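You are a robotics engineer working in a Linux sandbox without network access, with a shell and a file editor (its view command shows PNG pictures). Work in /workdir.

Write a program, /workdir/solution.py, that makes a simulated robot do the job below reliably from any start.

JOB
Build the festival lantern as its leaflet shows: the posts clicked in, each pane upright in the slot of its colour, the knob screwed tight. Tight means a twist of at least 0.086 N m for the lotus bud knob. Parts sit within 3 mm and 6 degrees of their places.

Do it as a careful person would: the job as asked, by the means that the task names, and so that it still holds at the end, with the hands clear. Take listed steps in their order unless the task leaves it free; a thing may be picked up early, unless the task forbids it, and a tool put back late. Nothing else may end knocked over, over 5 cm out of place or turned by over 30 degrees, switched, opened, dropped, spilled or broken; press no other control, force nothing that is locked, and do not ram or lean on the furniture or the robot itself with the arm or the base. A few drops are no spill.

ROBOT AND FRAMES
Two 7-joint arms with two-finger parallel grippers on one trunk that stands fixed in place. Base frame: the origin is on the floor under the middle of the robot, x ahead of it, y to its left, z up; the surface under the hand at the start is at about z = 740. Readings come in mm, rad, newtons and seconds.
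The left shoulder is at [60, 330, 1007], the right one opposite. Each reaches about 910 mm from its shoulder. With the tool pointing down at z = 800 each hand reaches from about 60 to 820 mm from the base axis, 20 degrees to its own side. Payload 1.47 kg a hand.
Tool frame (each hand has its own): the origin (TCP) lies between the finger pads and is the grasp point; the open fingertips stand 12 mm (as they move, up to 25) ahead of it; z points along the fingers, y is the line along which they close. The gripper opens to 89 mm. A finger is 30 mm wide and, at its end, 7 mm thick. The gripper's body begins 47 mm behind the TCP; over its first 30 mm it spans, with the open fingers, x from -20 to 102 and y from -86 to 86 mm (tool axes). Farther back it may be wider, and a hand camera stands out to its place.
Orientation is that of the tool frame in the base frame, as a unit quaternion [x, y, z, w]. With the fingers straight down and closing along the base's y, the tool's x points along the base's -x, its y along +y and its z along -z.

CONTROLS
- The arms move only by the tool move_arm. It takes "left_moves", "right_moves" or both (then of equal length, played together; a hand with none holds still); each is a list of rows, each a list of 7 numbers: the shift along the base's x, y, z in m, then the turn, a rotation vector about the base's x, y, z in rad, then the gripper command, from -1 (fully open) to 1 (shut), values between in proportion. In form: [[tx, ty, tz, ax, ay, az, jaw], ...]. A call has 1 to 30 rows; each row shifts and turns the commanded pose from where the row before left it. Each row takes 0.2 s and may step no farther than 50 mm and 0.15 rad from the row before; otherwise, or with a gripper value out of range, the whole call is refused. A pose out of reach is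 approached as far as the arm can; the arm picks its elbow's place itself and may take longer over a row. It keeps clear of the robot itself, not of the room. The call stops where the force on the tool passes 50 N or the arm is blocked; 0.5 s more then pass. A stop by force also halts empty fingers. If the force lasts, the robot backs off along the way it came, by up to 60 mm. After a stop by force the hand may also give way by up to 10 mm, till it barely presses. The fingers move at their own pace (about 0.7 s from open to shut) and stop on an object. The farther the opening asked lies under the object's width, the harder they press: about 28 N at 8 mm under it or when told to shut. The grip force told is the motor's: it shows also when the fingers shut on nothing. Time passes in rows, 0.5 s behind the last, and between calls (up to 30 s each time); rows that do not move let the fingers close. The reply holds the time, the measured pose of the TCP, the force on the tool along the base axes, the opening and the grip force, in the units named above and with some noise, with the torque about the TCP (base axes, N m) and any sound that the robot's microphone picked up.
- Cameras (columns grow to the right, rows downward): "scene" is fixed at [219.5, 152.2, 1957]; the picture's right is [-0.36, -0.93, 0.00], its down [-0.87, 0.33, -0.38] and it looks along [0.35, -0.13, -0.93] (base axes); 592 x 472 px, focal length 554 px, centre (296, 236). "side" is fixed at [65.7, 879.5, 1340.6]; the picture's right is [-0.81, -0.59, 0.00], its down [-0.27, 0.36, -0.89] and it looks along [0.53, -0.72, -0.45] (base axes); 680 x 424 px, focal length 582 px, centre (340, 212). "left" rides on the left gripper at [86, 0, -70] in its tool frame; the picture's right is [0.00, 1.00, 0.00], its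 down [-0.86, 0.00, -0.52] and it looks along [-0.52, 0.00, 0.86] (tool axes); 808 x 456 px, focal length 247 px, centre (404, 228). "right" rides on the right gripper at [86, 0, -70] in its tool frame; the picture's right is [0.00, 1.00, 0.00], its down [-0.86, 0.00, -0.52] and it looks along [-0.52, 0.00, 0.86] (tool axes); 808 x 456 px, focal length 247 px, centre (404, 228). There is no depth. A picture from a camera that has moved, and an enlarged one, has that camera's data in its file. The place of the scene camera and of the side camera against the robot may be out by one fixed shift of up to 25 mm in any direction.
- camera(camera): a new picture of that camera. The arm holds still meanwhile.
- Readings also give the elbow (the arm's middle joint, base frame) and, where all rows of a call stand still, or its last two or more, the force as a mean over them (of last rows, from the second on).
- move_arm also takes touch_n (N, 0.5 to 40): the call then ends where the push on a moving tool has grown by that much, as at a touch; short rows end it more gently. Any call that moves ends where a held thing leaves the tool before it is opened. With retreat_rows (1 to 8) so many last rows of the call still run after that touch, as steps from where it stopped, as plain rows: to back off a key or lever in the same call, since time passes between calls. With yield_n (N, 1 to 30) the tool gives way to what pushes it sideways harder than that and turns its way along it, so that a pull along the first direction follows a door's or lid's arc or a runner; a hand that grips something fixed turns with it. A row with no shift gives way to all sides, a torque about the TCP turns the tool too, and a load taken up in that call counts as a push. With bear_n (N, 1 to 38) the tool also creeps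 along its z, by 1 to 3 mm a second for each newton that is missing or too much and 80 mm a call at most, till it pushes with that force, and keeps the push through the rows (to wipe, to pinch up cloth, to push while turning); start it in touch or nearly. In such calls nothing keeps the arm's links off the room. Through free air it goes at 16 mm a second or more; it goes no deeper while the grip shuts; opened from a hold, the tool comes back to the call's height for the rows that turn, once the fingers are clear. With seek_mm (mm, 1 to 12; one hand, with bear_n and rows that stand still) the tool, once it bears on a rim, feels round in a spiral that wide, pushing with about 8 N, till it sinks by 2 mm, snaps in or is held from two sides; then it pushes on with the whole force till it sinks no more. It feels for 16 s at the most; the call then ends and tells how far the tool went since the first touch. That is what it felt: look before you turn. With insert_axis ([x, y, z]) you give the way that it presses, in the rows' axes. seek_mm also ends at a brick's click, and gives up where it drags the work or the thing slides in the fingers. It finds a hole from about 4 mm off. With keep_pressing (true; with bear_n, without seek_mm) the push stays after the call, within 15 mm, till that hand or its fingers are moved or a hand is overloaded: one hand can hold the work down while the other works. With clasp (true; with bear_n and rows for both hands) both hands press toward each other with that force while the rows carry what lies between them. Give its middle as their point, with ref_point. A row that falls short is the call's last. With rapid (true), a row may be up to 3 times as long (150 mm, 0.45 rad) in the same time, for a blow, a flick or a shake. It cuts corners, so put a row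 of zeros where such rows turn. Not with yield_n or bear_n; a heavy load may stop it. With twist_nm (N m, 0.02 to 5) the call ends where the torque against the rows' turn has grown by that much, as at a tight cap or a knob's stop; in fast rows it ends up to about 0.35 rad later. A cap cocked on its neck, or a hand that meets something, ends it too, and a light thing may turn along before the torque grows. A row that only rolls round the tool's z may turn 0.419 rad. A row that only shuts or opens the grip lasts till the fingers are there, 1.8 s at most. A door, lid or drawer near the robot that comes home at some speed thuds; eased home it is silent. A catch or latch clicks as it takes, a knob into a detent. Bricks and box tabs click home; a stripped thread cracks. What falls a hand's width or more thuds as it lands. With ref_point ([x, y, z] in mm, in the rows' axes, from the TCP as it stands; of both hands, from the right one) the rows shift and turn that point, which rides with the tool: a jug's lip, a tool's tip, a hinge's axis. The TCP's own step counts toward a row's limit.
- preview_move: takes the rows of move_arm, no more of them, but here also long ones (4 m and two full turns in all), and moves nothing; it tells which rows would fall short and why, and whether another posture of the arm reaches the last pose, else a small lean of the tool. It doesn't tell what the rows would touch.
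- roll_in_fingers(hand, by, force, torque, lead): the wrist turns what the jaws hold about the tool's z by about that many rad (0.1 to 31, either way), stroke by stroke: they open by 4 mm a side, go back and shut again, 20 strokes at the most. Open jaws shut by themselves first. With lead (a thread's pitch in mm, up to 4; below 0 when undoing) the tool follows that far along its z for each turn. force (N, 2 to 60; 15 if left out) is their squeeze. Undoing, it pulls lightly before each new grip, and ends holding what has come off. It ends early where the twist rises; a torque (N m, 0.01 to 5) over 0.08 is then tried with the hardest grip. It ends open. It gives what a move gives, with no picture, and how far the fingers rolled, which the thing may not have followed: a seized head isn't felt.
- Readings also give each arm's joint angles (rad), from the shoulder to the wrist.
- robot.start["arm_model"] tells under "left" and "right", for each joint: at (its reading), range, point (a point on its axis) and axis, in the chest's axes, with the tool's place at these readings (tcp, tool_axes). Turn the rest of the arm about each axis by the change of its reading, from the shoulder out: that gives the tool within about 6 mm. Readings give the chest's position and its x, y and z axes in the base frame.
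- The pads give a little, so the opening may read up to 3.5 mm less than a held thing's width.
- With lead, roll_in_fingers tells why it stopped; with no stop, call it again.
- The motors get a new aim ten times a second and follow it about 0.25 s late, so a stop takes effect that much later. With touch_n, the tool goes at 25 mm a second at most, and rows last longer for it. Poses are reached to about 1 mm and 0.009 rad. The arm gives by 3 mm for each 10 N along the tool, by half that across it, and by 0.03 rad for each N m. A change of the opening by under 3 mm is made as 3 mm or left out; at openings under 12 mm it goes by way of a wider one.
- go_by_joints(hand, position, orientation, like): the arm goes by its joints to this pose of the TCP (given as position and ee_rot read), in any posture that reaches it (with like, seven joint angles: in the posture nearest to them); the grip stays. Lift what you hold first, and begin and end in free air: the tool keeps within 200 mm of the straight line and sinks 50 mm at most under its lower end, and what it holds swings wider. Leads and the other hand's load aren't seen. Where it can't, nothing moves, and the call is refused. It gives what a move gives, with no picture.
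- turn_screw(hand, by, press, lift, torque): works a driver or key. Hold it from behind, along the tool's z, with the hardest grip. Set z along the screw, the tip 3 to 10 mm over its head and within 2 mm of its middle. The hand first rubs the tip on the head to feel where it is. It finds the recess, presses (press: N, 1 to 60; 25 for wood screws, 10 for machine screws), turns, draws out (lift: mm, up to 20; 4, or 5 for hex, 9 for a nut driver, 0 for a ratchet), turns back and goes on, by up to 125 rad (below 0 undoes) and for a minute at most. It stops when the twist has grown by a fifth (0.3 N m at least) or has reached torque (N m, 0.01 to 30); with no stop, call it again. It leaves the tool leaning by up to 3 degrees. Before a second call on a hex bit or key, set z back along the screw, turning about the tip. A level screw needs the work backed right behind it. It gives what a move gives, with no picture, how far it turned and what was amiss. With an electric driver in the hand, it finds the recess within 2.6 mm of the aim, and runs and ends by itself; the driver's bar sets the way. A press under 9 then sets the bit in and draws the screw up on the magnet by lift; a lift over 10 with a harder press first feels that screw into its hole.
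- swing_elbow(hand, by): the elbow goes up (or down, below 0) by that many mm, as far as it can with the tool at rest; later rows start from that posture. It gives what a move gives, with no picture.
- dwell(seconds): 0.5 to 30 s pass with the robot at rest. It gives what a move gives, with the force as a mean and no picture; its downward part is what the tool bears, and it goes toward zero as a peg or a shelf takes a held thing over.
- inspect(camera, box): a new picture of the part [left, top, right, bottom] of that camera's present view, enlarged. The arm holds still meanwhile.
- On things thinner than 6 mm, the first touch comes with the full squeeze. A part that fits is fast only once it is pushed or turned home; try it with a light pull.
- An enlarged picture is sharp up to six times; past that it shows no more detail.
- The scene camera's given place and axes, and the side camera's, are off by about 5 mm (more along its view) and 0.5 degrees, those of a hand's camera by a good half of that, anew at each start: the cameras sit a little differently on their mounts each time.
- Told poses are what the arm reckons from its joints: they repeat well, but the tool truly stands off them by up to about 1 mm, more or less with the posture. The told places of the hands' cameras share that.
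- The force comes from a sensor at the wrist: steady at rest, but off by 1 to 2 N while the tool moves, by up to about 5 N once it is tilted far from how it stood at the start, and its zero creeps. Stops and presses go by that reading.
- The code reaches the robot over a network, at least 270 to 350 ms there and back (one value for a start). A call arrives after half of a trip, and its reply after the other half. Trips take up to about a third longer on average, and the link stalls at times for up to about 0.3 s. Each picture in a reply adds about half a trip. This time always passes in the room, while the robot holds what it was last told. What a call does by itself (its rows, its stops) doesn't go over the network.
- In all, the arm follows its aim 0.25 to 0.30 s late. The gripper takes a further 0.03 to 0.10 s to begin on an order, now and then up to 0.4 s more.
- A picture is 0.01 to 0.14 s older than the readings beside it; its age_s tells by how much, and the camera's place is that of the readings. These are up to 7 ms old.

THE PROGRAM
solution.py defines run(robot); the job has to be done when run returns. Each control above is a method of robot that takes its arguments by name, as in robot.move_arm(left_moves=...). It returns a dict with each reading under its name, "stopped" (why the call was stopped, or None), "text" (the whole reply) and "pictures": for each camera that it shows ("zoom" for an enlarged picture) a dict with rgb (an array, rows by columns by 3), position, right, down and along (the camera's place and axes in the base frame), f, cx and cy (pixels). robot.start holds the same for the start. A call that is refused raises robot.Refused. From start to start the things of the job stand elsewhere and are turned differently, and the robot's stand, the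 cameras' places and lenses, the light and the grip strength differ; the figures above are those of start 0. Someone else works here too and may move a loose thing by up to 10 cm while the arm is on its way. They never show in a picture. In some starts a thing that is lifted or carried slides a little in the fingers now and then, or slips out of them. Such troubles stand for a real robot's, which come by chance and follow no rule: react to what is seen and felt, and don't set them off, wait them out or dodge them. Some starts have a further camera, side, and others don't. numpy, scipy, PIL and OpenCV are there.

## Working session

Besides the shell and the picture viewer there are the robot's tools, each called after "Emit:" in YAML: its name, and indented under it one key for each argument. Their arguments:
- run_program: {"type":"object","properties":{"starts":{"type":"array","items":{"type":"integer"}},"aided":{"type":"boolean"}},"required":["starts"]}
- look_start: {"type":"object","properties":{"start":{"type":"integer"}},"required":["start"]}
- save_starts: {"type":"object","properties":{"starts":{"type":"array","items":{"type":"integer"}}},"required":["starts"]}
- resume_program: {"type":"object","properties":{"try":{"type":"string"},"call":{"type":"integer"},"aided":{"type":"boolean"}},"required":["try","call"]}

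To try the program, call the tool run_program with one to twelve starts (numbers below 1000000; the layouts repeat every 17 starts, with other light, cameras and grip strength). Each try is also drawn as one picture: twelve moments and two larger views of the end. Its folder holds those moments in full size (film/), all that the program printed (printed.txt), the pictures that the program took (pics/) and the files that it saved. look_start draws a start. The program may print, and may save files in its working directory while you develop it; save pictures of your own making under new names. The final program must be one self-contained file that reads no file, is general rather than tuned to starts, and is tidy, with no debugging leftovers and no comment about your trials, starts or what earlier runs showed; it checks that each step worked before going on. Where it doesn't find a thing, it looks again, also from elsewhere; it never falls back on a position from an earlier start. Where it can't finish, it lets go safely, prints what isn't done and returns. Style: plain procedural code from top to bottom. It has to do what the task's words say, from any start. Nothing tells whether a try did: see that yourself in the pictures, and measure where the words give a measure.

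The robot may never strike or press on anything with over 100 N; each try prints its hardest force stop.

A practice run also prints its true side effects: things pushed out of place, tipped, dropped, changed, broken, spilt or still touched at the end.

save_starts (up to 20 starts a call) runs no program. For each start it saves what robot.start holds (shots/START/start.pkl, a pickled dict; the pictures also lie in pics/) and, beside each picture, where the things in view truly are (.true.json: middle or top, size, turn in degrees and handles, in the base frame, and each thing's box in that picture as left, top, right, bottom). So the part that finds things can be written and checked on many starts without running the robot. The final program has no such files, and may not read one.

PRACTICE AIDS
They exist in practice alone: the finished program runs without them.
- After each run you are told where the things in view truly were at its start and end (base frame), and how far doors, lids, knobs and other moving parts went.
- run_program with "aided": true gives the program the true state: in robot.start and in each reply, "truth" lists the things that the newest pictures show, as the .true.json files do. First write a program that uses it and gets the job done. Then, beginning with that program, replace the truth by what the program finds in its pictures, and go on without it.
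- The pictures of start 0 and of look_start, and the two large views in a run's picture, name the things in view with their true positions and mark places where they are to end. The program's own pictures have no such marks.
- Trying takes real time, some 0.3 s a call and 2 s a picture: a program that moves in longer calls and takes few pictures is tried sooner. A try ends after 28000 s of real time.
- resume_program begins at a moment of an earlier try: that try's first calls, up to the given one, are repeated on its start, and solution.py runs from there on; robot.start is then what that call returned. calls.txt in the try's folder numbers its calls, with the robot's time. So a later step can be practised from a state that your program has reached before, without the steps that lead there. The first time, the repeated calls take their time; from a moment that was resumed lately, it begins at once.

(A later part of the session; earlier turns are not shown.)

```bash
cd /workdir && cat src/10_head.py src/20_shapes.py src/30_arm.py
```

```text
"""Builds the festival lantern in the order of its leaflet.

Lengths are in mm and angles in rad. A pose is a pair (position, axes). Each thing is found by
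fitting its known shape to the pictures, and is looked at again before it is taken or joined.
"""
import itertools
import math

import cv2
import numpy as np
from scipy.optimize import least_squares, linear_sum_assignment
from scipy.spatial import ConvexHull, cKDTree
from scipy.spatial.transform import Rotation

HANDS = ("left", "right")
SIDE = {"left": 1.0, "right": -1.0}
TABLE = 740.0
OPEN = 89.0
DEG = math.pi / 180
UP = np.array([0.0, 0.0, 1.0])
LEVEL = np.eye(3)
ORIGIN = (np.zeros(3), LEVEL)
SITE = np.array([510.0, 0.0, TABLE])   # where both hands reach all round the lantern
TWIST = 0.13   # N m; safely over the 0.086 that counts as tight
PANE_ORDER = ("orange", "blue", "green", "yellow", "red", "purple")

STATE = {}    # the robot, its latest readings, its aims and the cameras' corrections
THINGS = {}   # every thing on the table by name


# ---------------------------------------------------------------- vectors and poses

def vec(*numbers):
    return np.array(numbers, float)


def norm(vector):
    return np.linalg.norm(vector, axis=-1)


def unit(vector):
    return vector / np.maximum(norm(vector), 1e-9)[..., None]


def wrap(angle, period=2 * math.pi):
    return (angle + period / 2) % period - period / 2


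def heading(vector):
    return math.atan2(vector[1], vector[0])


def turn(rotation_vector):
    return Rotation.from_rotvec(rotation_vector).as_matrix()


def turn_of(axes):
    return Rotation.from_matrix(axes).as_rotvec()


def spin(angle):
    """A turn about z."""
    c, s = math.cos(angle), math.sin(angle)
    return np.array([[c, -s, 0], [s, c, 0], [0, 0, 1]])


def align(start, end):
    """The smallest turn that takes one direction to another."""
    axis = np.cross(start, end)
    return turn(unit(axis) * math.atan2(norm(axis), start @ end))


def tool_axes(yaw, tilt=0.0):
    """A tool that points down and, by its tilt, toward the yaw; the camera is on that side."""
    c, s = math.cos(tilt), math.sin(tilt)
    return spin(yaw) @ np.array([[c, 0, s], [0, -1, 0], [s, 0, -c]])


def compose(outer, inner):
    return outer[0] + outer[1] @ inner[0], outer[1] @ inner[1]


def invert(pose):
    return -pose[0] @ pose[1], pose[1].T


def carry(pose, points):
    return points @ pose[1].T + pose[0]


def shifted(pose, shift):
    return pose[0] + shift, pose[1]


def pivoted(pose, rotation, point):
    return point + rotation @ (pose[0] - point), rotation @ pose[1]


def span(reach, step):
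    """Even steps from -reach to reach, with zero among them."""
    count = int(math.ceil(reach / step - 1e-6))
    return np.arange(-count, count + 1) * (reach / max(count, 1))


def grid(*ranges):
    return np.array(list(itertools.product(*ranges)), float)


def thinned(count, most):
    """Indices of at most so many items, spread evenly."""
    return np.linspace(0, count - 1, min(count, most)).round().astype(int)


# ---------------------------------------------------------------- the shapes of the things

# Each colour is a stretch of log(red / green), log(green / blue), from dull to strong.
COLOURS = {
    "lacquer": (0.55, 0.0, 1.1, 0.2), "silk": (0.22, 0.7, 0.33, 1.35),
    "bamboo": (0.17, 0.5, 0.33, 0.8), "gold": (0.22, 0.85, 0.45, 1.45),
    "flame": (0.3, 0.8, 0.55, 1.3), "pink": (0.5, -0.25, 0.85, -0.4),
    "white": (0.02, 0.04, 0.11, 0.2), "orange": (0.5, 0.7, 0.72, 0.95),
    "blue": (-0.3, -0.3, -0.5, -0.45), "green": (-0.35, 0.55, -0.65, 0.85),
    "yellow": (0.12, 0.9, 0.22, 1.35), "red": (0.85, 0.1, 1.25, 0.25),
    "purple": (0.3, -0.45, 0.5, -0.7), "wood": (0.22, 0.28, 0.3, 0.42),
    "paper": (0.11, 0.22, 0.15, 0.29),
}
COLOUR_NAMES = list(COLOURS) + ["dyed"]
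PLATE = 18.0        # the base's top face
POST_RING = 80.0    # the posts' distance from the middle
SLOT_RING = 69.3    # the slots' distance from the middle
SHAPES = {}


def new_shape(kind, fold):
    """A shape looks the same after a turn of 1 / fold about its z; with fold 0, after any."""
    SHAPES[kind] = {"fold": fold, "solids": [], "dots": [], "edges": [], "rods": []}
    return SHAPES[kind]


def ring_of(radius, z, count=6, at=(0, 0), first=0.0):
    angles = first + np.arange(count) * 2 * math.pi / count
    return np.c_[at[0] + radius * np.cos(angles), at[1] + radius * np.sin(angles), [z] * count]


def add_solid(shape, corners, colour):
    """A convex piece: its planes hide what is behind it, its dots are its coloured skin."""
    hull = ConvexHull(corners)
    shape["solids"].append(np.unique(hull.equations.round(4), axis=0))
    for (a, b, c), plane in zip(corners[hull.simplices], hull.equations):
        a, b, c = min((a, b, c), (b, c, a), (c, a, b), key=lambda t: norm(t[1] - t[2]))
        parts = [int(norm(side) / 2.5) + 1 for side in (b - a, c - b)]
        u, v = grid(*[(np.arange(n) + 0.5) / n for n in parts]).T
        points = a + np.outer(u, b - a) + np.outer(u * v, c - b)
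        shape["dots"].append(np.c_[points, np.tile([*plane[:3], COLOUR_NAMES.index(colour)],
                                                   (len(points), 1))])


def add_line(shape, start, end):
    count = int(norm(end - start) / 2) + 1
    points = start + np.outer((np.arange(count) + 0.5) / count, end - start)
    shape["edges"].append(np.c_[points, np.tile(unit(end - start), (count, 1))])


def add_ring(shape, radius, z, at=(0, 0)):
    count = int(radius * 3.5) + 10
    shape["edges"].append(np.c_[ring_of(radius, z, count, at),
                                ring_of(1, 0, count, first=math.pi / 2)])


def add_prism(shape, top, bottom, colour, sides=None):
    """A solid between two like polygons, with the edges of all its sides or of those named."""
    add_solid(shape, np.r_[top, bottom], colour)
    for k in range(len(top)) if sides is None else sides:
        add_line(shape, top[k - 1], top[k])
        add_line(shape, bottom[k - 1], bottom[k])
        if sides is None:
            add_line(shape, top[k], bottom[k])


def add_box(shape, xs, ys, zs, colour, angle=0.0, sides=None):
    """A box turned about z; its sides 1 and 3 run along x, 0 and 2 along y."""
    faces = [grid(xs, ys, [z])[[0, 2, 3, 1]] @ spin(angle).T for z in zs]
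    add_prism(shape, faces[1], faces[0], colour, sides)


def add_round(shape, profile, colour, at=(0, 0), rings=()):
    """A convex turned piece from its (radius, z) pairs; those named in rings show as edges."""
    add_solid(shape, np.vstack([ring_of(r, z, 10, at) for r, z in profile]), colour)
    slopes = [(r1 - r0) / (z1 - z0) for (r0, z0), (r1, z1) in zip(profile, profile[1:])]
    for (r0, z0), (r1, z1), slope in zip(profile, profile[1:], slopes):
        count = int((z1 - z0) / 1.5) + 1
        for t in (np.arange(count) + 0.5) / count:
            shape["rods"].append([*at, z0 + t * (z1 - z0), r0 + t * (r1 - r0), slope])
    for (radius, z), below, above in zip(profile[1:], slopes, slopes[1:]):
        for slope in np.linspace(below, above, int(radius * abs(above - below) * 2.5) + 2):
            shape["rods"].append([*at, z, radius, slope])
    for k in rings:
        add_ring(shape, *profile[k], at)


def draw_base():
    shape = new_shape("base", 6)
    add_prism(shape, ring_of(107.6, PLATE), ring_of(107.6, 4), "lacquer")
    add_round(shape, [(19.8, PLATE), (19.8, 25.6)], "gold", rings=[1])
    add_ring(shape, 16.2, 25.6)
    for k, corner in enumerate(ring_of(POST_RING, 0)):
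        add_round(shape, [(9.6, PLATE), (9.6, 31.6)], "gold", corner[:2], [1])
        add_ring(shape, 7.0, 31.6, corner[:2])
        for near, far in ((-7.4, -3.1), (3.1, 7.4)):
            add_box(shape, (SLOT_RING + near, SLOT_RING + far), (-29.5, 29.5), (PLATE, 29.8),
                    "dyed", (60 * k + 30) * DEG, [0, 2])


def draw_small_parts():
    shape = new_shape("lamp", 0)
    add_round(shape, [(15, 0), (15, 32), (12, 34)], "white", rings=[0, 1])
    add_round(shape, [(9, 34), (10, 42), (6.5, 52), (3, 58)], "flame", rings=[0])
    add_round(shape, [(2.5, 58), (2.5, 94), (0.6, 100)], "white")
    add_round(shape, [(6, 80), (6, 82)], "white", rings=[1])
    shape = new_shape("drum", 0)
    add_round(shape, [(27, 0), (27, 5.5)], "red", rings=[0, 1])
    add_round(shape, [(27, 5.5), (27, 44.5)], "paper", rings=[1])
    add_round(shape, [(27, 44.5), (27, 48.8)], "red")
    add_round(shape, [(27, 48.8), (27, 50)], "gold", rings=[1])
    add_round(shape, [(7, 50), (7, 56)], "gold", rings=[1])
    add_ring(shape, 3, 56)
    shape = new_shape("post", 0)
    add_round(shape, [(6, 0), (6, 124)], "bamboo", rings=[0, 1])
    add_round(shape, [(3.3, 124), (3.3, 130), (0.9, 136)], "gold", rings=[2])
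    for z in (43.5, 46.5, 88.5, 91.5):
        add_ring(shape, 6.1, z)
    add_box(new_shape("pane", 2), (-29.5, 29.5), (-2.5, 2.5), (0, 118), "dyed")
    shape = new_shape("knob", 0)
    add_round(shape, [(12, -0.4), (12, 12.6)], "pink", rings=[0, 1])
    add_round(shape, [(12, 12.6), (13.3, 18.4), (12.2, 26.1), (7.4, 33.1), (1.2, 39.1)], "pink")
    add_ring(shape, 3, 0)


def draw_top():
    shape = new_shape("frame", 6)
    add_round(shape, [(16, 0), (16, 32)], "lacquer", rings=[1])
    add_round(shape, [(3, 32), (3, 64)], "white", rings=[0, 1])
    for k, corner in enumerate(ring_of(POST_RING, 0)):
        add_round(shape, [(9.5, 0), (9.5, 6)], "lacquer", corner[:2], [1])
        add_ring(shape, 4.3, 6, corner[:2])
        add_box(shape, (64.3, 74.3), (-32, 32), (0, 6), "lacquer", (60 * k + 30) * DEG, [0, 2])
        add_box(shape, (16, 64.3), (-4, 4), (0, 6), "lacquer", (60 * k + 30) * DEG, [1, 3])
    shape = new_shape("roof", 6)
    eaves, crown = ring_of(104, 3), ring_of(18, 29)
    add_solid(shape, np.r_[eaves - 3 * UP, eaves, crown], "silk")
    add_round(shape, [(18, 28), (18, 44)], "lacquer", rings=[1])
    add_ring(shape, 4, 44)
    for k in range(6):
        add_line(shape, eaves[k - 1], eaves[k])
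        for aside in (-1.5, 1.5):
            shift = spin(60 * k * DEG) @ vec(0, aside, 1.5)
            add_line(shape, crown[k] + shift, eaves[k] + shift)


def draw_holders():
    add_box(new_shape("block", 2), (-58, 58), (-38, 38), (0, 22), "bamboo")
    shape = new_shape("rack", 2)
    add_box(shape, (-35, 35), (-105, 105), (0, 6), "bamboo")
    for y in grid(span(87.5, 17.5)[::2], (-5.6, 5.6)).sum(1):
        add_box(shape, (-35, 35), (y - 2.2, y + 2.2), (6, 22), "bamboo", sides=[1, 3])
    board = np.array([[0, -212, 4], [0, 212, 4], [159, 212, 256], [159, -212, 256]], float)
    add_prism(new_shape("leaflet", 1), board, board + vec(3, 0, -2), "white")


def draw_shapes():
    """Draws every shape and packs it into arrays."""
    draw_base()
    draw_small_parts()
    draw_top()
    draw_holders()
    for shape in SHAPES.values():
        most = max(len(planes) for planes in shape["solids"])
        solids = np.array([np.resize(planes, (most, 4)) for planes in shape["solids"]])
        dots = np.vstack(shape["dots"])
        cells = np.c_[dots[:, :3] / 3, dots[:, 3:6]].round()
        dots = dots[np.unique(cells, axis=0, return_index=True)[1]]
        for planes in solids:
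            dots = dots[((dots[:, :3] + dots[:, 3:6]) @ planes[:, :3].T + planes[:, 3]).max(1) > 0]
        spacing = max(3, np.ptp(dots[:, :3], axis=0).max() / 50)
        skin = dots[np.unique((dots[:, :3] / spacing).round(), axis=0, return_index=True)[1], :3]
        middle = (skin.min(0) + skin.max(0)) / 2
        shape.update(solids=solids, dots=np.random.default_rng(0).permutation(dots), skin=skin,
                     edges=np.vstack(shape["edges"]), rods=np.reshape(shape["rods"], (-1, 5)),
                     middle=middle, radius=norm(skin - middle).max() + 2)


# ---------------------------------------------------------------- the things

def add_thing(name, kind, pose=ORIGIN, host=None, colour=None):
    """A thing counts as lost till it is seen. Its host is the thing or hand that carries it."""
    THINGS[name] = {"name": name, "kind": kind, "shape": SHAPES[kind], "pose": pose,
                    "host": host, "colour": colour, "lost": True, "failures": [],
                    "station": None, "stations": []}
    return THINGS[name]


def riders(name):
    return [thing for thing in THINGS.values() if thing["host"] == name]


def family(thing):
    """The thing with all that it carries."""
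    return [thing] + [member for rider in riders(thing["name"]) for member in family(rider)]


def firm_family(thing):
    """The same without the panes that it carries, for they may tip at any time."""
    return [member for member in family(thing) if member is thing or member["kind"] != "pane"]


def root_of(thing):
    """The thing on the table that carries this one, or the thing itself."""
    return thing if thing["host"] not in THINGS else root_of(THINGS[thing["host"]])


def set_pose(thing, pose):
    change = compose(pose, invert(thing["pose"]))
    for member in family(thing):
        position, axes = compose(change, member["pose"])
        member["pose"] = position, Rotation.from_matrix(axes).as_matrix()


def known_things(without=()):
    names = [thing["name"] for thing in without]
    return [thing for thing in THINGS.values() if not thing["lost"] and thing["name"] not in names]


def of_kind(kind):
    return [thing for thing in THINGS.values() if thing["kind"] == kind]


def middle_of(thing):
    return carry(thing["pose"], thing["shape"]["middle"])


def skin_of(things):
    return np.vstack([carry(thing["pose"], thing["shape"]["skin"]) for thing in things]
                     + [np.zeros((0, 3))])


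def is_upright(pose):
    return pose[1][2, 2] > 0.9


# ---------------------------------------------------------------- the arms' reach and bulk

def tool_pose(hand):
    return vec(*STATE[hand + "_position"]), Rotation.from_quat(STATE[hand + "_ee_rot"]).as_matrix()


def other_hand(hand):
    return HANDS[1 - HANDS.index(hand)]


def shoulder(hand):
    return STATE["model"][hand]["point"][0]


def read_arm_model(start):
    """Brings the arms' joints from the chest's axes into the base frame."""
    chest = vec(*start["chest position"]), np.array(start["chest axes"], float).T
    STATE["model"] = {}
    for hand in HANDS:
        told = {key: np.array(value, float) for key, value in start["arm_model"][hand].items()}
        STATE["model"][hand] = {
            "at": told["at"], "range": told["range"], "point": carry(chest, told["point"]),
            "axis": unit(told["axis"] @ chest[1].T),
            "tool": compose(chest, (told["tcp"], told["tool_axes"].T))}


def arm_links(hand, joints):
    """For rows of joint angles: the joints' points and axes, the tool's position and axes."""
    model = STATE["model"][hand]
    shift, axes = np.zeros((len(joints), 3)), np.tile(LEVEL, (len(joints), 1, 1))
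    points, directions = [], []
    for point, axis, angle in zip(model["point"], model["axis"], (joints - model["at"]).T):
        points.append(shift + axes @ point)
        directions.append(axes @ axis)
        axes = axes @ turn(np.outer(angle, axis))
        shift = points[-1] - axes @ point
    return (np.stack(points, 1), np.stack(directions, 1),
            shift + axes @ model["tool"][0], axes @ model["tool"][1])


def split_axes(hand, pose):
    """The arm's bearing, the tool's lean as seen along that bearing, and its roll."""
    bearing = heading(pose[0] - 247 * pose[1][:, 2] - shoulder(hand))
    axes = spin(-bearing) @ pose[1]
    lean = align(-UP, axes[:, 2])
    return bearing, turn_of(lean), heading(lean.T @ axes[:, 0])


def postures(hand, poses):
    """Joint angles with the elbow up for each pose, and the strain: over 1 it is out of reach."""
    model, side = STATE["model"][hand], SIDE[hand]
    positions, axes = np.array([p[0] for p in poses]), np.array([p[1] for p in poses])
    rest = []
    for pose in poses:
        bearing, lean, roll = split_axes(hand, pose)
        rest.append([-side * bearing, 0.5, 0, 1.6, 0, max(1.1 + lean[1], 0.3), side * roll])
    joints = np.array(rest)
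    for _ in range(16):
        points, directions, position, now = arm_links(hand, joints)
        error = np.c_[(positions - position) / 300, turn_of(axes @ now.transpose(0, 2, 1))]
        jacobian = np.concatenate([np.cross(directions, position[:, None] - points) / 300,
                                   directions], 2) * vec(1, 1, 0.4, 1, 1, 1, 1)[:, None]
        step = jacobian @ np.linalg.solve(jacobian.transpose(0, 2, 1) @ jacobian
                                          + 0.001 * np.eye(6), error[..., None])
        step = step[..., 0] * vec(1, 1, 0.4, 1, 1, 1, 1)
        joints += step / np.maximum(np.abs(step).max(1, keepdims=True) / 0.4, 1)
        joints[:, 3] = np.maximum(joints[:, 3], 0.45)
    room = np.minimum(joints - model["range"][:, 0], model["range"][:, 1] - joints).min(1)
    stretch = norm(points[:, 4] - points[:, 0])
    strain = np.max([(stretch - 546) / 100, (330 - stretch) / 100, (0.75 - room) / 0.55], 0)
    return joints, np.maximum(strain, 0) + 2 * (norm(error) > 0.006)


def arm_balls(hand, joints):
    """For rows of joint angles: the middles and radii of balls that cover forearm and wrist."""
    points, directions, position, axes = arm_links(hand, joints)
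    elbow, wrist, outward = points[:, 3], points[:, 4], SIDE[hand] * directions[:, 5]
    middles = [elbow + t * (wrist - elbow) for t in np.linspace(0, 1, 7)]
    middles += [wrist + 62 * outward, wrist + 50 * outward + 0.2 * (elbow - wrist)]
    middles += [position - back * axes[:, :, 2] for back in (160, 200, 240, 275)]
    return np.stack(middles, 1), vec(62, 56, 52, 50, 48, 48, 48, 42, 42, 44, 45, 46, 46)


def fingertip(width):
    """How far the fingers' ends stand ahead of the TCP at this opening."""
    return math.sqrt(55 ** 2 - (width / 2 - 9) ** 2) - 30


def hand_boxes(width):
    """The lowest and highest corners of boxes in the tool frame that cover the gripper: four for
    the fingers' ends, four for their links, then the palm, the body and the camera."""
    half, tip, boxes = width / 2, fingertip(width), []
    for thick, low, high in ((8, tip - 18, tip), (14, tip - 38, tip - 18),
                             (27, tip - 55, tip - 38), (53 - 0.12 * width, -80, tip - 55)):
        boxes.append([-15, half, low, 15, half + thick, high])
        boxes.append([-15, -half - thick, low, 15, -half, high])
    boxes += [[-22, -38, -80, 22, 38, -47], [-33, -42, -150, 33, 42, -77],
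              [-58, -22, -122, -30, 22, -79], [20, -9, -135, 85, 9, -88],
              [76, -17, -102, 112, 17, -61]]
    return np.array(boxes, float).reshape(-1, 2, 3)


def obstacles(hand, without=(), parked=False):
    """What a hand must keep off: the things' skins and, unless it will be parked, the other arm."""
    clouds, other = [skin_of(known_things(without))], other_hand(hand)
    if not parked:
        middles, radii = arm_balls(other, np.array([STATE[other + "_joint angles"]]))
        around = unit(grid(*[(-1, -0.3, 0.3, 1)] * 3))
        clouds += [middle + (radius + 15) * around for middle, radius in zip(middles[0], radii)]
        clouds += [carry(tool_pose(other), grid(*np.linspace(*box, 3).T))
                   for box in hand_boxes(OPEN)]
    return cKDTree(np.vstack(clouds))


def hand_gap(tree, pose, width):
    """The gripper's least distance from the obstacles, up to 40 mm."""
    near = tree.query_ball_point(carry(pose, vec(25, 0, -55)), 150)
    if not near:
        return 40.0
    points = carry(invert(pose), tree.data[near]).astype(np.float32)
    gap = 40.0
    for low, high in hand_boxes(width).astype(np.float32):
        outside = np.maximum(np.maximum(low - points, points - high), 0)
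        gap = min(gap, math.sqrt(np.einsum("ij,ij->i", outside, outside).min()))
    return gap


def table_gaps(pose, width):
    """The heights over the table of the fingers' ends and of the rest of the gripper."""
    up = pose[1][2]
    lowest = pose[0][2] - TABLE + (hand_boxes(width) * up).min(1).sum(1)
    return lowest[:4].min(), lowest[4:].min()


def arm_gaps(tree, hand, joints):
    """For rows of joint angles: the arm's least distance from the obstacles and the table."""
    middles, radii = arm_balls(hand, joints)
    distance = np.minimum(tree.query(middles, distance_upper_bound=150)[0], middles[..., 2] - TABLE)
    return (distance - radii).min(1)


def load_gap(tree, points):
    return min(tree.query(points, distance_upper_bound=40)[0].min(), 40.0)
```

```bash
cd /workdir && cat src/40_vision.py src/50_find.py
```

```text
# ---------------------------------------------------------------- pictures

def camera_pose(picture):
    axes = np.array([picture["right"], picture["down"], picture["along"]], float).T
    return vec(*picture["position"]), Rotation.from_matrix(axes).as_matrix()


def make_view(camera, picture):
    """A picture with its camera's data, colour-balanced on the table's wood."""
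    view = {"camera": camera, "told": camera_pose(picture), "error": ORIGIN, "f": picture["f"],
            "centre": vec(picture["cx"], picture["cy"]) - 0.5, "maps": {},
            "rgb": np.asarray(picture["rgb"], np.float32), **robot_in_view(camera)}
    if camera not in STATE["gains"]:
        table = grid(range(260, 1000, 12), range(-620, 620, 12), [TABLE])
        table = table[in_sight(view, table, [])]
        if len(table) > 50:
            wood = np.median(sample(view["rgb"], project(view, table)), axis=0)
            STATE["gains"][camera] = (vec(130, 98, 66) / wood).astype(np.float32)
    view["rgb"] = view["rgb"] * STATE["gains"].get(camera, 1)
    return view


def robot_in_view(camera):
    """The grippers as boxes and the arms as balls, for telling what they hide from a camera."""
    grippers, balls = {}, np.zeros((0, 4))
    for hand in HANDS:
        boxes = hand_boxes(STATE[hand + "_width"])
        if hand == camera:
            boxes = boxes[:9]
        else:
            middles, radii = arm_balls(hand, np.array([STATE[hand + "_joint angles"]]))
            balls = np.r_[balls, np.c_[middles[0], radii + 10]]
        planes = [np.r_[np.c_[-LEVEL, low], np.c_[LEVEL, -high]] for low, high in boxes]
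        grippers[hand] = np.array(planes), tool_pose(hand)
    return {"grippers": grippers, "balls": balls}


def eye_of(view):
    return compose(compose(view["told"], STATE["mounts"][view["camera"]]), view["error"])


def project(view, points):
    seen = carry(invert(eye_of(view)), points)
    return view["centre"] + view["f"] * seen[..., :2] / np.maximum(seen[..., 2:], 1)


def pixel_size(view, points):
    return np.maximum(carry(invert(eye_of(view)), points)[..., 2], 1) / view["f"]


def sample(image, pixels):
    """The image's values at any array of pixels; zero outside it."""
    flat = pixels.reshape(-1, 2).astype(np.float32)
    rows = np.resize(flat, (len(flat) // 1000 + 1, 1000, 2))
    values = cv2.remap(image, rows, None, cv2.INTER_LINEAR).reshape(-1, *image.shape[2:])
    return values[:len(flat)].reshape(pixels.shape[:-1] + image.shape[2:])


def photo(camera, points=None):
    """A new view; with points, enlarged to the part that holds them. None if they are not in it."""
    if points is None:
        return make_view(camera, STATE["robot"].camera(camera=camera)["pictures"][camera])
    lens = lens_of(camera)
    size = vec(*lens["rgb"].shape[1::-1])
    pixels = project(lens, points)
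    low, high = np.clip(pixels.min(0), 0, size), np.clip(pixels.max(0), 0, size)
    if (high - low).min() < 4:
        return None
    half = np.maximum((high - low) / 2 + 3, size / 12)
    box = np.r_[np.maximum((low + high) / 2 - half, 0), np.minimum((low + high) / 2 + half, size)]
    reply = STATE["robot"].inspect(camera=camera, box=[int(edge) for edge in box])
    return make_view(camera, reply["pictures"]["zoom"])


def lens_of(camera):
    """A camera's first view, moved to where the camera and the arms are now."""
    first = STATE["first views"][camera]
    if camera in HANDS:
        first = lens_at(first, tool_pose(camera))
    return dict(first, **robot_in_view(camera))


def lens_at(view, tool):
    """A hand's view as it would be with the tool at another pose."""
    planes, pose = view["grippers"][view["camera"]]
    return dict(view, told=compose(tool, compose(invert(pose), view["told"])),
                grippers={**view["grippers"], view["camera"]: (planes, tool)})


def room_round(things, margin):
    """Points that enclose the things with a margin."""
    skin = skin_of(things)
    return (skin[thinned(len(skin), 300), None] + margin * np.r_[LEVEL, -LEVEL]).reshape(-1, 3)


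# ---------------------------------------------------------------- what a camera can see

def behind(solids, pose, points, eye):
    """Which points are hidden from the eye by convex solids that stand at the pose."""
    points, eye = carry(invert(pose), points), carry(invert(pose), eye)
    at_point = (solids[..., :3] @ points.T + solids[..., 3:] + 0.3).astype(np.float32)
    at_eye = (solids[..., :3] @ eye + solids[..., 3] + 0.3).astype(np.float32)[..., None]
    crossing = at_point / (at_point - at_eye + 1e-6)
    enters = np.where(at_point > 0, np.where(at_eye > 0, 2, crossing), 0).max(1)
    leaves = np.where(at_eye > 0, crossing, 1).min(1)
    return (enters < leaves).any(0)


def passes_balls(balls, points, eye):
    """For each ball (middle, radius) and each point: whether the line of sight meets the ball."""
    rays, middles = points - eye, balls[:, :3] - eye
    lengths, along = (rays * rays).sum(1), middles @ rays.T
    share = np.clip(along / lengths, 0, 1)
    gaps = (middles * middles).sum(1)[:, None] - 2 * share * along + share ** 2 * lengths
    return gaps < balls[:, 3:] ** 2


def in_picture(view, points):
    pixels = project(view, points)
    inside = ((pixels > 4) & (pixels < vec(*view["rgb"].shape[1::-1]) - 5)).all(1)
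    return inside & (pixel_size(view, points) * view["f"] > 25)


def in_sight(view, points, things):
    """Which points lie in the picture and are hidden neither by the things nor by the robot."""
    eye = eye_of(view)[0]
    seen = in_picture(view, points) & ~passes_balls(view["balls"], points, eye).any(0)
    blocks = [(planes, tool, tool[0], 190) for planes, tool in view["grippers"].values()]
    blocks += [(thing["shape"]["solids"], thing["pose"], middle_of(thing), thing["shape"]["radius"])
               for thing in things]
    balls = np.reshape([[*middle, radius] for _, _, middle, radius in blocks], (-1, 4))
    for (solids, pose, _, _), near in zip(blocks, passes_balls(balls, points, eye)):
        near &= seen
        if near.any():
            seen[near] = ~behind(solids, pose, points[near], eye)
    return seen


def with_others(view, things):
    """The things and all else that may hide them."""
    return things if view.get("alone") else things + known_things(things)


def outline(thing, eye):
    """Points with directions on the thing's edges and, as the eye sees them, its round sides."""
    shape, eye = thing["shape"], carry(invert(thing["pose"]), eye)
    middles, radius, slope = shape["rods"][:, :3], shape["rods"][:, 3], shape["rods"][:, 4]
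    to_eye = eye - middles
    cosine = (radius + slope * to_eye[:, 2]) / np.maximum(norm(to_eye[:, :2]), 1e-6)
    edges = [shape["edges"]]
    for side in (-1, 1):
        angle = np.arctan2(to_eye[:, 1], to_eye[:, 0]) + side * np.arccos(np.clip(cosine, -1, 1))
        outward = np.c_[np.cos(angle), np.sin(angle), 0 * angle]
        edges.append(np.c_[middles + radius[:, None] * outward,
                           unit(slope[:, None] * outward + UP)][np.abs(cosine) < 0.9])
    edges = np.vstack(edges)
    return carry(thing["pose"], edges[:, :3]), edges[:, 3:] @ thing["pose"][1].T


def edges_in_sight(view, things, most):
    """Edge points that the view shows, with the normals of the planes through them and the eye."""
    eye = eye_of(view)[0]
    points, directions = map(np.vstack, zip(*[outline(thing, eye) for thing in things]))
    normals = np.cross(directions, unit(points - eye))
    keep = np.flatnonzero((norm(normals) > 0.25) & in_picture(view, points))
    keep = keep[thinned(len(keep), 2 * most)]
    keep = keep[in_sight(view, points[keep], with_others(view, things))]
    keep = keep[thinned(len(keep), most)]
    return points[keep], unit(normals[keep])


def dots_in_sight(view, things, most):
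    """Points of the things' skins that the view shows, with their colours' numbers."""
    rows, total = [], sum(len(thing["shape"]["dots"]) for thing in things)
    for thing in things:
        dots = thing["shape"]["dots"]
        dots = dots[:4 * most * len(dots) // total + 1]
        points, normals = carry(thing["pose"], dots[:, :3]), dots[:, 3:6] @ thing["pose"][1].T
        colours = dots[:, 6].copy()
        if thing["colour"]:
            colours[:] = COLOUR_NAMES.index(thing["colour"])
        facing = (normals * unit(eye_of(view)[0] - points)).sum(1) > 0.15
        rows.append(np.c_[points, colours][facing])
    rows = np.vstack(rows)
    rows = rows[in_sight(view, rows[:, :3], with_others(view, things))]
    rows = rows[thinned(len(rows), most)]
    return rows[:, :3], rows[:, 3].astype(int)


def across_edges(view, normals):
    """The direction in the picture across each edge."""
    return unit((normals @ eye_of(view)[1])[:, :2])


# ---------------------------------------------------------------- colours and edges

def chroma(rgb):
    logs = np.log(rgb + 12)
    return logs[..., :2] - logs[..., 1:]


def colour_distance(tints, name):
    if name == "dyed":
        return np.min([colour_distance(tints, colour) for colour in PANE_ORDER], axis=0)
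    dull, strong = np.reshape(COLOURS[name], (2, 2)).astype(np.float32)
    share = np.clip((tints - dull) @ (strong - dull) / norm(strong - dull) ** 2, 0, 1)
    return norm(tints - dull - share[..., None] * (strong - dull))


def likeness(tints, name):
    """From 0 to 1, how much these tints are of this colour rather than of the table's."""
    own, wood = (1 / (1 + (colour_distance(tints, n) / 0.12) ** 2) for n in (name, "wood"))
    if name == "wood":
        return own
    foreign = np.clip(1 - 2.5 * wood, 0, 1)
    return 0.8 * own ** 2 / (own ** 2 + wood ** 2 + 0.05) + 0.2 * foreign


def shrunk(image, factor):
    small = cv2.resize(image, None, fx=1 / factor, fy=1 / factor, interpolation=cv2.INTER_AREA)
    return cv2.GaussianBlur(small, (0, 0), 0.6)


def scaled_map(view, name, shrink):
    """A colour's likeness, or the edges' doubled directions, in the view shrunk by a factor."""
    maps = view["maps"]
    if (name, shrink) not in maps and name == "edges":
        logs = np.log(shrunk(view["rgb"], shrink) + 25)
        across, down = cv2.Sobel(logs, -1, 1, 0) / 8, cv2.Sobel(logs, -1, 0, 1) / 8
        field = np.dstack([(across ** 2 - down ** 2).sum(2), (2 * across * down).sum(2)])
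        maps[name, shrink] = cv2.GaussianBlur(field / (norm(field)[..., None] + 0.004), (0, 0), 0.5)
    elif (name, shrink) not in maps:
        first = 2 if shrink > 3 else 1
        if (name, -first) not in maps:
            maps[name, -first] = likeness(chroma(shrunk(view["rgb"], first)), name)
        maps[name, shrink] = shrunk(maps[name, -first].astype(np.float32), shrink / first)
    return maps[name, shrink]


def sample_map(view, name, shrink, pixels):
    return sample(scaled_map(view, name, shrink), (pixels + 0.5) / shrink - 0.5)


def edge_offsets(view, points, normals, reach):
    """How far, in mm across each edge, the picture shows it from its place; and if it does."""
    if "smooth" not in view["maps"]:
        view["maps"]["smooth"] = np.log(cv2.GaussianBlur(view["rgb"], (0, 0), 0.8) + 25)
    pixels, across = project(view, points), across_edges(view, normals)
    size = pixel_size(view, points) * norm((normals @ eye_of(view)[1])[:, :2])
    width = np.maximum(reach / size, 1.2)
    steps = np.linspace(-2, 2, 33)
    line = pixels[:, None] + (width[:, None] * steps)[..., None] * across[:, None]
    slope = 0
    for aside in (-1.5, 0, 1.5):
        here = line + aside * (across[:, ::-1] * (1, -1))[:, None]
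        half = (np.maximum(width / 8, 0.8)[:, None] * across)[:, None]
        slope = slope + (sample(view["maps"]["smooth"], here + half)
                         - sample(view["maps"]["smooth"], here - half)) / 3
    slope = norm(slope)
    before, middle, after = slope[:, :-2], slope[:, 1:-1], slope[:, 2:]
    peaks = (middle > before) & (middle >= after) & (middle > 0.03)
    merit = peaks * np.minimum(middle, 0.3) * np.exp(-steps[1:-1] ** 2)
    best = np.arange(len(points)), merit.argmax(1)
    fine = 0.5 * (before - after)[best] / np.minimum((before - 2 * middle + after)[best], -1e-6)
    return (steps[1:-1][best[1]] + np.clip(fine, -1, 1) / 8) * width * size, peaks[best]


def evidence(things, views):
    """The shares of the things' edges and colours that the views bear out; the edges' count."""
    found, alike = [np.zeros(0)], [np.zeros(0)]
    for view in views:
        points, normals = edges_in_sight(view, things, 400)
        dots, colours = dots_in_sight(view, things, 200)
        if len(points) < 8 or not len(dots):
            continue
        offsets, seen = edge_offsets(view, points, normals, 1.0)
        found.append(seen & (np.abs(offsets) < 0.45 + 0.5 * pixel_size(view, points)))
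        tints = chroma(sample(view["rgb"], project(view, dots)))
        alike += [likeness(tints[colours == c], COLOUR_NAMES[c]) for c in set(colours)]
    found, alike = np.concatenate(found), np.concatenate(alike)
    return (found.mean(), alike.mean(), len(found)) if len(found) else (0.0, 0.0, 0)


# ---------------------------------------------------------------- fitting shapes to pictures

def pivot_of(thing):
    """What a thing turns about: the finger pads, its foot in a holder, or else its middle."""
    if thing["host"] in HANDS:
        return carry(tool_pose(thing["host"]), vec(0, 0, 12))
    return thing["pose"][0] if thing["host"] else middle_of(thing)


def surround(view, things, margin):
    """Points that the view shows just outside the things' outline."""
    skin, eye = skin_of(things), eye_of(view)
    seen = carry(invert(eye), skin[thinned(len(skin), 400)])
    depth = max(seen[:, 2].mean(), 1)
    flat = seen[:, :2] / np.maximum(seen[:, 2:], 1) * depth
    around = ring_of(1, 0, 24)[:, :2]
    farthest = flat[(around @ flat.T).argmax(1)] + margin * around
    farthest = np.r_[farthest, (farthest + np.roll(farthest, 1, 0)) / 2]
    return carry(eye, np.c_[farthest, np.full(48, depth)])


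def sweep(thing, view, shifts, turns, step, most_dots, most_edges=0):
    """Scores the thing at each shift and each turn about its pivot."""
    start, pivot = thing["pose"], pivot_of(thing)
    members = family(thing) if step > 1.2 else firm_family(thing)
    shrink = max(1, int(step / pixel_size(view, middle_of(thing))))
    scores = np.zeros((len(turns), len(shifts)))
    for row, rotation in zip(scores, turns):
        set_pose(thing, pivoted(start, turn(rotation), pivot))
        dots, colours = dots_in_sight(view, members, most_dots)
        for colour in set(colours):
            pixels = project(view, dots[colours == colour] + shifts[:, None])
            row += sample_map(view, COLOUR_NAMES[colour], shrink, pixels).sum(1) / (len(dots) + 5)
        if thing["host"] is None:
            pixels = project(view, surround(view, members, 3 + step) + shifts[:, None])
            row += 0.4 * (sample_map(view, "wood", shrink, pixels).mean(1) - 1)
        if most_edges:
            points, normals = edges_in_sight(view, members, most_edges)
            x, y = across_edges(view, normals).T
            field = sample_map(view, "edges", shrink, project(view, points + shifts[:, None]))
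            row += (field * np.c_[x * x - y * y, 2 * x * y]).sum((1, 2)) / (len(points) + 10)
    set_pose(thing, start)
    return scores


def search(thing, views, reach, swing):
    """Moves a thing to its best place within the reach and swing, and gives the score.

    A resting thing moves in the table's plane, a held one in that of the finger pads."""
    radius, fold, axes = thing["shape"]["radius"], thing["shape"]["fold"], LEVEL
    if thing["host"] in HANDS:
        axes = tool_pose(thing["host"])[1][:, [2, 0, 1]]
    elif is_upright(thing["pose"]):
        swing = min(swing, math.pi / fold) if fold else 0.0
    finest = max(1.0, 0.7 * pixel_size(views[0], middle_of(thing)))
    while True:
        step = max(reach / 11, swing * radius / 28, finest)
        shifts = grid(span(reach, step), span(reach, step), [0]) @ axes.T
        turns = np.outer(span(swing, 2 * step / radius), axes[:, 2])
        scores = np.mean([sweep(thing, view, shifts, turns, step, 150, 250) for view in views], 0)
        row, column = np.unravel_index(scores.argmax(), scores.shape)
        set_pose(thing, shifted(pivoted(thing["pose"], turn(turns[row]), pivot_of(thing)),
                                shifts[column]))
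        if step <= finest:
            return scores.max()
        reach, swing = min(reach, 2 * step), min(swing, 4 * step / radius)


def freedom(shifts, turns, axes=LEVEL):
    """How far something may be off: mm along and degrees about these axes, as a weight matrix."""
    weights = np.zeros((6, 6))
    weights[:3, :3] = axes / np.square(shifts) @ axes.T
    weights[3:, 3:] = axes / np.square(np.multiply(turns, DEG)) @ axes.T
    return weights


def fit(views, free, reaches=(2.5, 1.5, 1.0, 0.7, 0.7)):
    """Fits things to the edges in the views by robust least squares.

    free lists (thing, pivot, freedom); each thing's riders go with it. Each view may be a little
    off as well, the first hand's least. Gives the covariance of the things' poses."""
    weights = [weight for _, _, weight in free]
    for view in views:
        shift, angle = (0.8, 0.15) if view["camera"] in HANDS else (2.0, 0.1)
        if view["camera"] == views[0]["camera"] in HANDS:
            shift, angle = 0.1, 0.03
        weights.append(freedom([shift] * 3, [angle] * 3))
        view["error"] = ORIGIN
    prior = np.zeros((6 * len(weights), 6 * len(weights)))
    for k, weight in enumerate(weights):
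        prior[6 * k:6 * k + 6, 6 * k:6 * k + 6] = weight
    pivots = [carry(invert(thing["pose"]), pivot) for thing, pivot, _ in free]
    moved = np.zeros(len(prior))
    for reach in reaches:
        matrix, pull = prior.copy(), -prior @ moved
        for (v, view), (k, (thing, _, _)) in itertools.product(enumerate(views), enumerate(free)):
            points, normals = edges_in_sight(view, firm_family(thing), 500)
            if len(points) < 8:
                continue
            offsets, seen = edge_offsets(view, points, normals, reach)
            eye, size = eye_of(view), pixel_size(view, points)
            rows = np.zeros((len(points), len(weights), 6))
            rows[:, k] = np.c_[normals, np.cross(points - carry(thing["pose"], pivots[k]), normals)]
            rows[:, len(free) + v] = -np.c_[normals @ eye[1],
                                            np.cross(points - eye[0], normals) @ eye[1]]
            rows = rows.reshape(len(points), -1)
            trust = seen / (1 + (offsets / np.maximum(0.5 * reach, 0.5 * size)) ** 2)
            trust *= min(0.5, 60 / len(points)) / (0.2 ** 2 + (0.4 * size) ** 2)
            matrix += rows.T * trust @ rows
            pull += rows.T @ (trust * offsets)
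        step = np.linalg.solve(matrix, pull)
        moved += step
        changes = [(change[:3], turn(change[3:])) for change in step.reshape(-1, 6)]
        for (thing, _, _), pivot, (shift, rotation) in zip(free, pivots, changes):
            pose = pivoted(thing["pose"], rotation, carry(thing["pose"], pivot))
            set_pose(thing, shifted(pose, shift))
        for view, change in zip(views, changes[len(free):]):
            view["error"] = compose(view["error"], change)
    return np.linalg.inv(matrix)[:6 * len(free), :6 * len(free)]


def resting(thing, reach=6.0):
    """A thing that is free only to shift and turn on what it stands on, as fit takes it."""
    yaw = 0.01 if is_upright(thing["pose"]) and not thing["shape"]["fold"] else 8
    return thing, middle_of(thing), freedom([reach, reach, 0.3], [0.08, 0.08, yaw])


# ---------------------------------------------------------------- finding things

def lying(height, tilt):
    """A pose on the table with z nearly along x."""
    return vec(0, 0, TABLE + height), turn(vec(0, math.pi / 2 + tilt * DEG, 0))


def resting_poses(kind):
    """The ways in which a thing may rest on the table."""
    standing = vec(0, 0, TABLE), LEVEL
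    return {"knob": [lying(12, -3.8), standing], "post": [lying(6, 0)],
            "lamp": [standing, lying(15, 0)], "drum": [standing, lying(27, 0)],
            "pane": [(vec(0, 0, TABLE + 2.5), lying(0, 0)[1] @ spin(math.pi / 2))],
            }.get(kind, [standing])


def place_middle(thing, pose, spot):
    """Puts the thing at the pose, shifted till its middle is over the spot."""
    middle = carry(pose, thing["shape"]["middle"])
    set_pose(thing, shifted(pose, vec(spot[0] - middle[0], spot[1] - middle[1], 0)))


def at_rest(thing, pose):
    """The nearest pose to this one in which the thing rests on the table."""
    rest = max(resting_poses(thing["kind"]), key=lambda rest: -abs(rest[1][2, 2] - pose[1][2, 2]))
    up = pose[1][2]
    if is_upright(rest):
        level = UP
    elif thing["shape"]["fold"]:
        level = np.sign(up[1]) * vec(0, 1, 0)
    else:
        level = unit(up * (1, 1, 0)) * math.sqrt(1 - rest[1][2, 2] ** 2) + rest[1][2, 2] * UP
    return vec(*pose[0][:2], rest[0][2]), pose[1] @ align(level, up)


def unexplained(view, things):
    """The view with the arms, the known things and all beyond the table painted over as wood."""
    table = project(view, grid(range(210, 1091, 20), range(-670, 671, 20), [TABLE]))
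    bare = np.zeros(view["rgb"].shape[:2], np.uint8)
    cv2.fillConvexPoly(bare, cv2.convexHull(table.clip(-9999, 9999).astype(np.int32)), 1)
    around = unit(grid(*[(-1, -0.4, 0.4, 1)] * 3))
    for cloud in ([skin_of([thing]) for thing in known_things(things)]
                  + [ball[:3] + ball[3] * around for ball in view["balls"]]):
        cloud = cloud[pixel_size(view, cloud) * view["f"] > 25]
        if len(cloud):
            hull = cv2.convexHull(project(view, cloud).round().astype(np.int32))
            cv2.fillConvexPoly(bare, hull, 0)
            cv2.polylines(bare, [hull], True, 0, 3)
    rgb = np.where(bare[..., None], view["rgb"], np.float32([130, 98, 66]))
    return dict(view, rgb=rgb, maps={}, grippers={}, balls=np.zeros((0, 4)), alone=True)


def candidates(thing, view, pose, near, reach):
    """Poses like this one, within reach of a spot, at which the view has the thing's colours."""
    shape = thing["shape"]
    step = float(np.clip(shape["radius"] / 9, 5, 20))
    spots = grid(np.arange(220, 1080, step), np.arange(-670, 670, step), [TABLE])
    spots = spots[(norm(spots[:, :2] - near[:2]) < reach) & in_picture(view, spots)]
    if not len(spots):
        return []
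    centre = spots[norm(spots - spots.mean(0)).argmin()]
    place_middle(thing, pose, centre)
    pose, middle = thing["pose"], middle_of(thing)
    rough = sweep(thing, view, spots - centre, [0 * UP], step, 30)[0]
    spots = spots[np.argsort(-rough)[:1500]]
    fold = shape["fold"] if is_upright(pose) else 1
    yaws = span(math.pi / fold, max(2 * step / shape["radius"], 0.2))[1:] if fold else [0.0]
    if thing["kind"] == "leaflet":
        yaws = span(0.8, 0.1)
    scores = sweep(thing, view, spots - centre, np.outer(yaws, UP), step / 2, 100)
    best, poses = scores.max(0), []
    while len(poses) < 3 and best.max() > max(0.12, 0.6 * scores.max()):
        k = best.argmax()
        poses.append(shifted(pivoted(pose, spin(yaws[scores[:, k].argmax()]), middle),
                             spots[k] - centre))
        best[norm(spots - spots[k]) < 0.8 * shape["radius"]] = 0
    return poses


def borne_out(things, views):
    edges, colours, count = evidence(things, views)
    return count >= 20 and edges > 0.45 and colours > 0.25 and edges + colours > 0.9


def merit_of(thing, views):
    """How well the views agree with a thing as it is posed, for choosing between poses."""
    still = np.zeros((1, 3))
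    return evidence(firm_family(thing), views)[0] + np.mean(
        [sweep(thing, view, still, still, 1.0, 150, 250) for view in views])


def settle_on(thing, view, poses, reach, swing):
    """Fits a resting thing from each of these poses, the likeliest first. Keeps the best fit if
    the view bears it out."""
    members, start, scored = family(thing), thing["pose"], []
    for pose in poses:
        set_pose(thing, at_rest(thing, pose))
        search(thing, [view], reach, swing)
        fit([view], [resting(thing)])
        scored.append((merit_of(thing, [view]) - 0.03 * bool(scored), thing["pose"], view["error"]))
    _, pose, view["error"] = max(scored, key=lambda row: row[0])
    set_pose(thing, pose)
    if not borne_out(members, [view]):
        set_pose(thing, start)
        return False
    for member in members:
        member["lost"] = False
    return True


def settle_anyhow(thing, view):
    """Fits a thing that is about where it is posed, but may stand or lie in any way."""
    rests, start = resting_poses(thing["kind"]), thing["pose"]
    if len(rests) == 1 and is_upright(rests[0]):
        return settle_on(thing, view, [start], 10, 0.1)
    eye, poses = eye_of(view)[0], [start]
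    ray = middle_of(thing) - eye
    for position, axes in rests:
        height = carry((position, axes), thing["shape"]["middle"])[2]
        for yaw in np.arange(1 if is_upright((position, axes)) else 4) * math.pi / 2:
            place_middle(thing, (position, spin(yaw) @ axes),
                         eye + ray * (height - eye[2]) / min(ray[2], -1))
            poses.append(thing["pose"])
    set_pose(thing, start)
    return settle_on(thing, view, poses, 12, 0.85)


def find(thing, view, near=ORIGIN[0], reach=2000.0):
    """Looks for a thing on all the table that the view shows, then closely at likely spots."""
    start, scored = thing["pose"], []
    blank = unexplained(view, family(thing))
    for rest in resting_poses(thing["kind"]):
        for pose in candidates(thing, blank, rest, near, reach):
            set_pose(thing, pose)
            scored.append((search(thing, [view], thing["shape"]["radius"] / 3, 0.2),
                           thing["pose"]))
    for score, pose in sorted(scored, key=lambda pair: -pair[0])[:3]:
        set_pose(thing, pose)
        close = photo(view["camera"], room_round(family(thing), 20)) if score > 0.3 else None
        if close and settle_anyhow(thing, close):
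            return True
    set_pose(thing, start)
    return False


def sort_colours(patches, views):
    """Gives each patch of points one of the panes' six colours."""
    costs = np.zeros((len(patches), 6))
    for row, points in zip(costs, patches):
        rgb = [sample(view["rgb"], project(view, points[in_sight(view, points, known_things())]))
               for view in views]
        tints = chroma(np.vstack(rgb))
        if len(tints):
            row += [np.percentile(colour_distance(tints, colour), 35) for colour in PANE_ORDER]
    return [PANE_ORDER[k] for k in linear_sum_assignment(costs)[1]]
```

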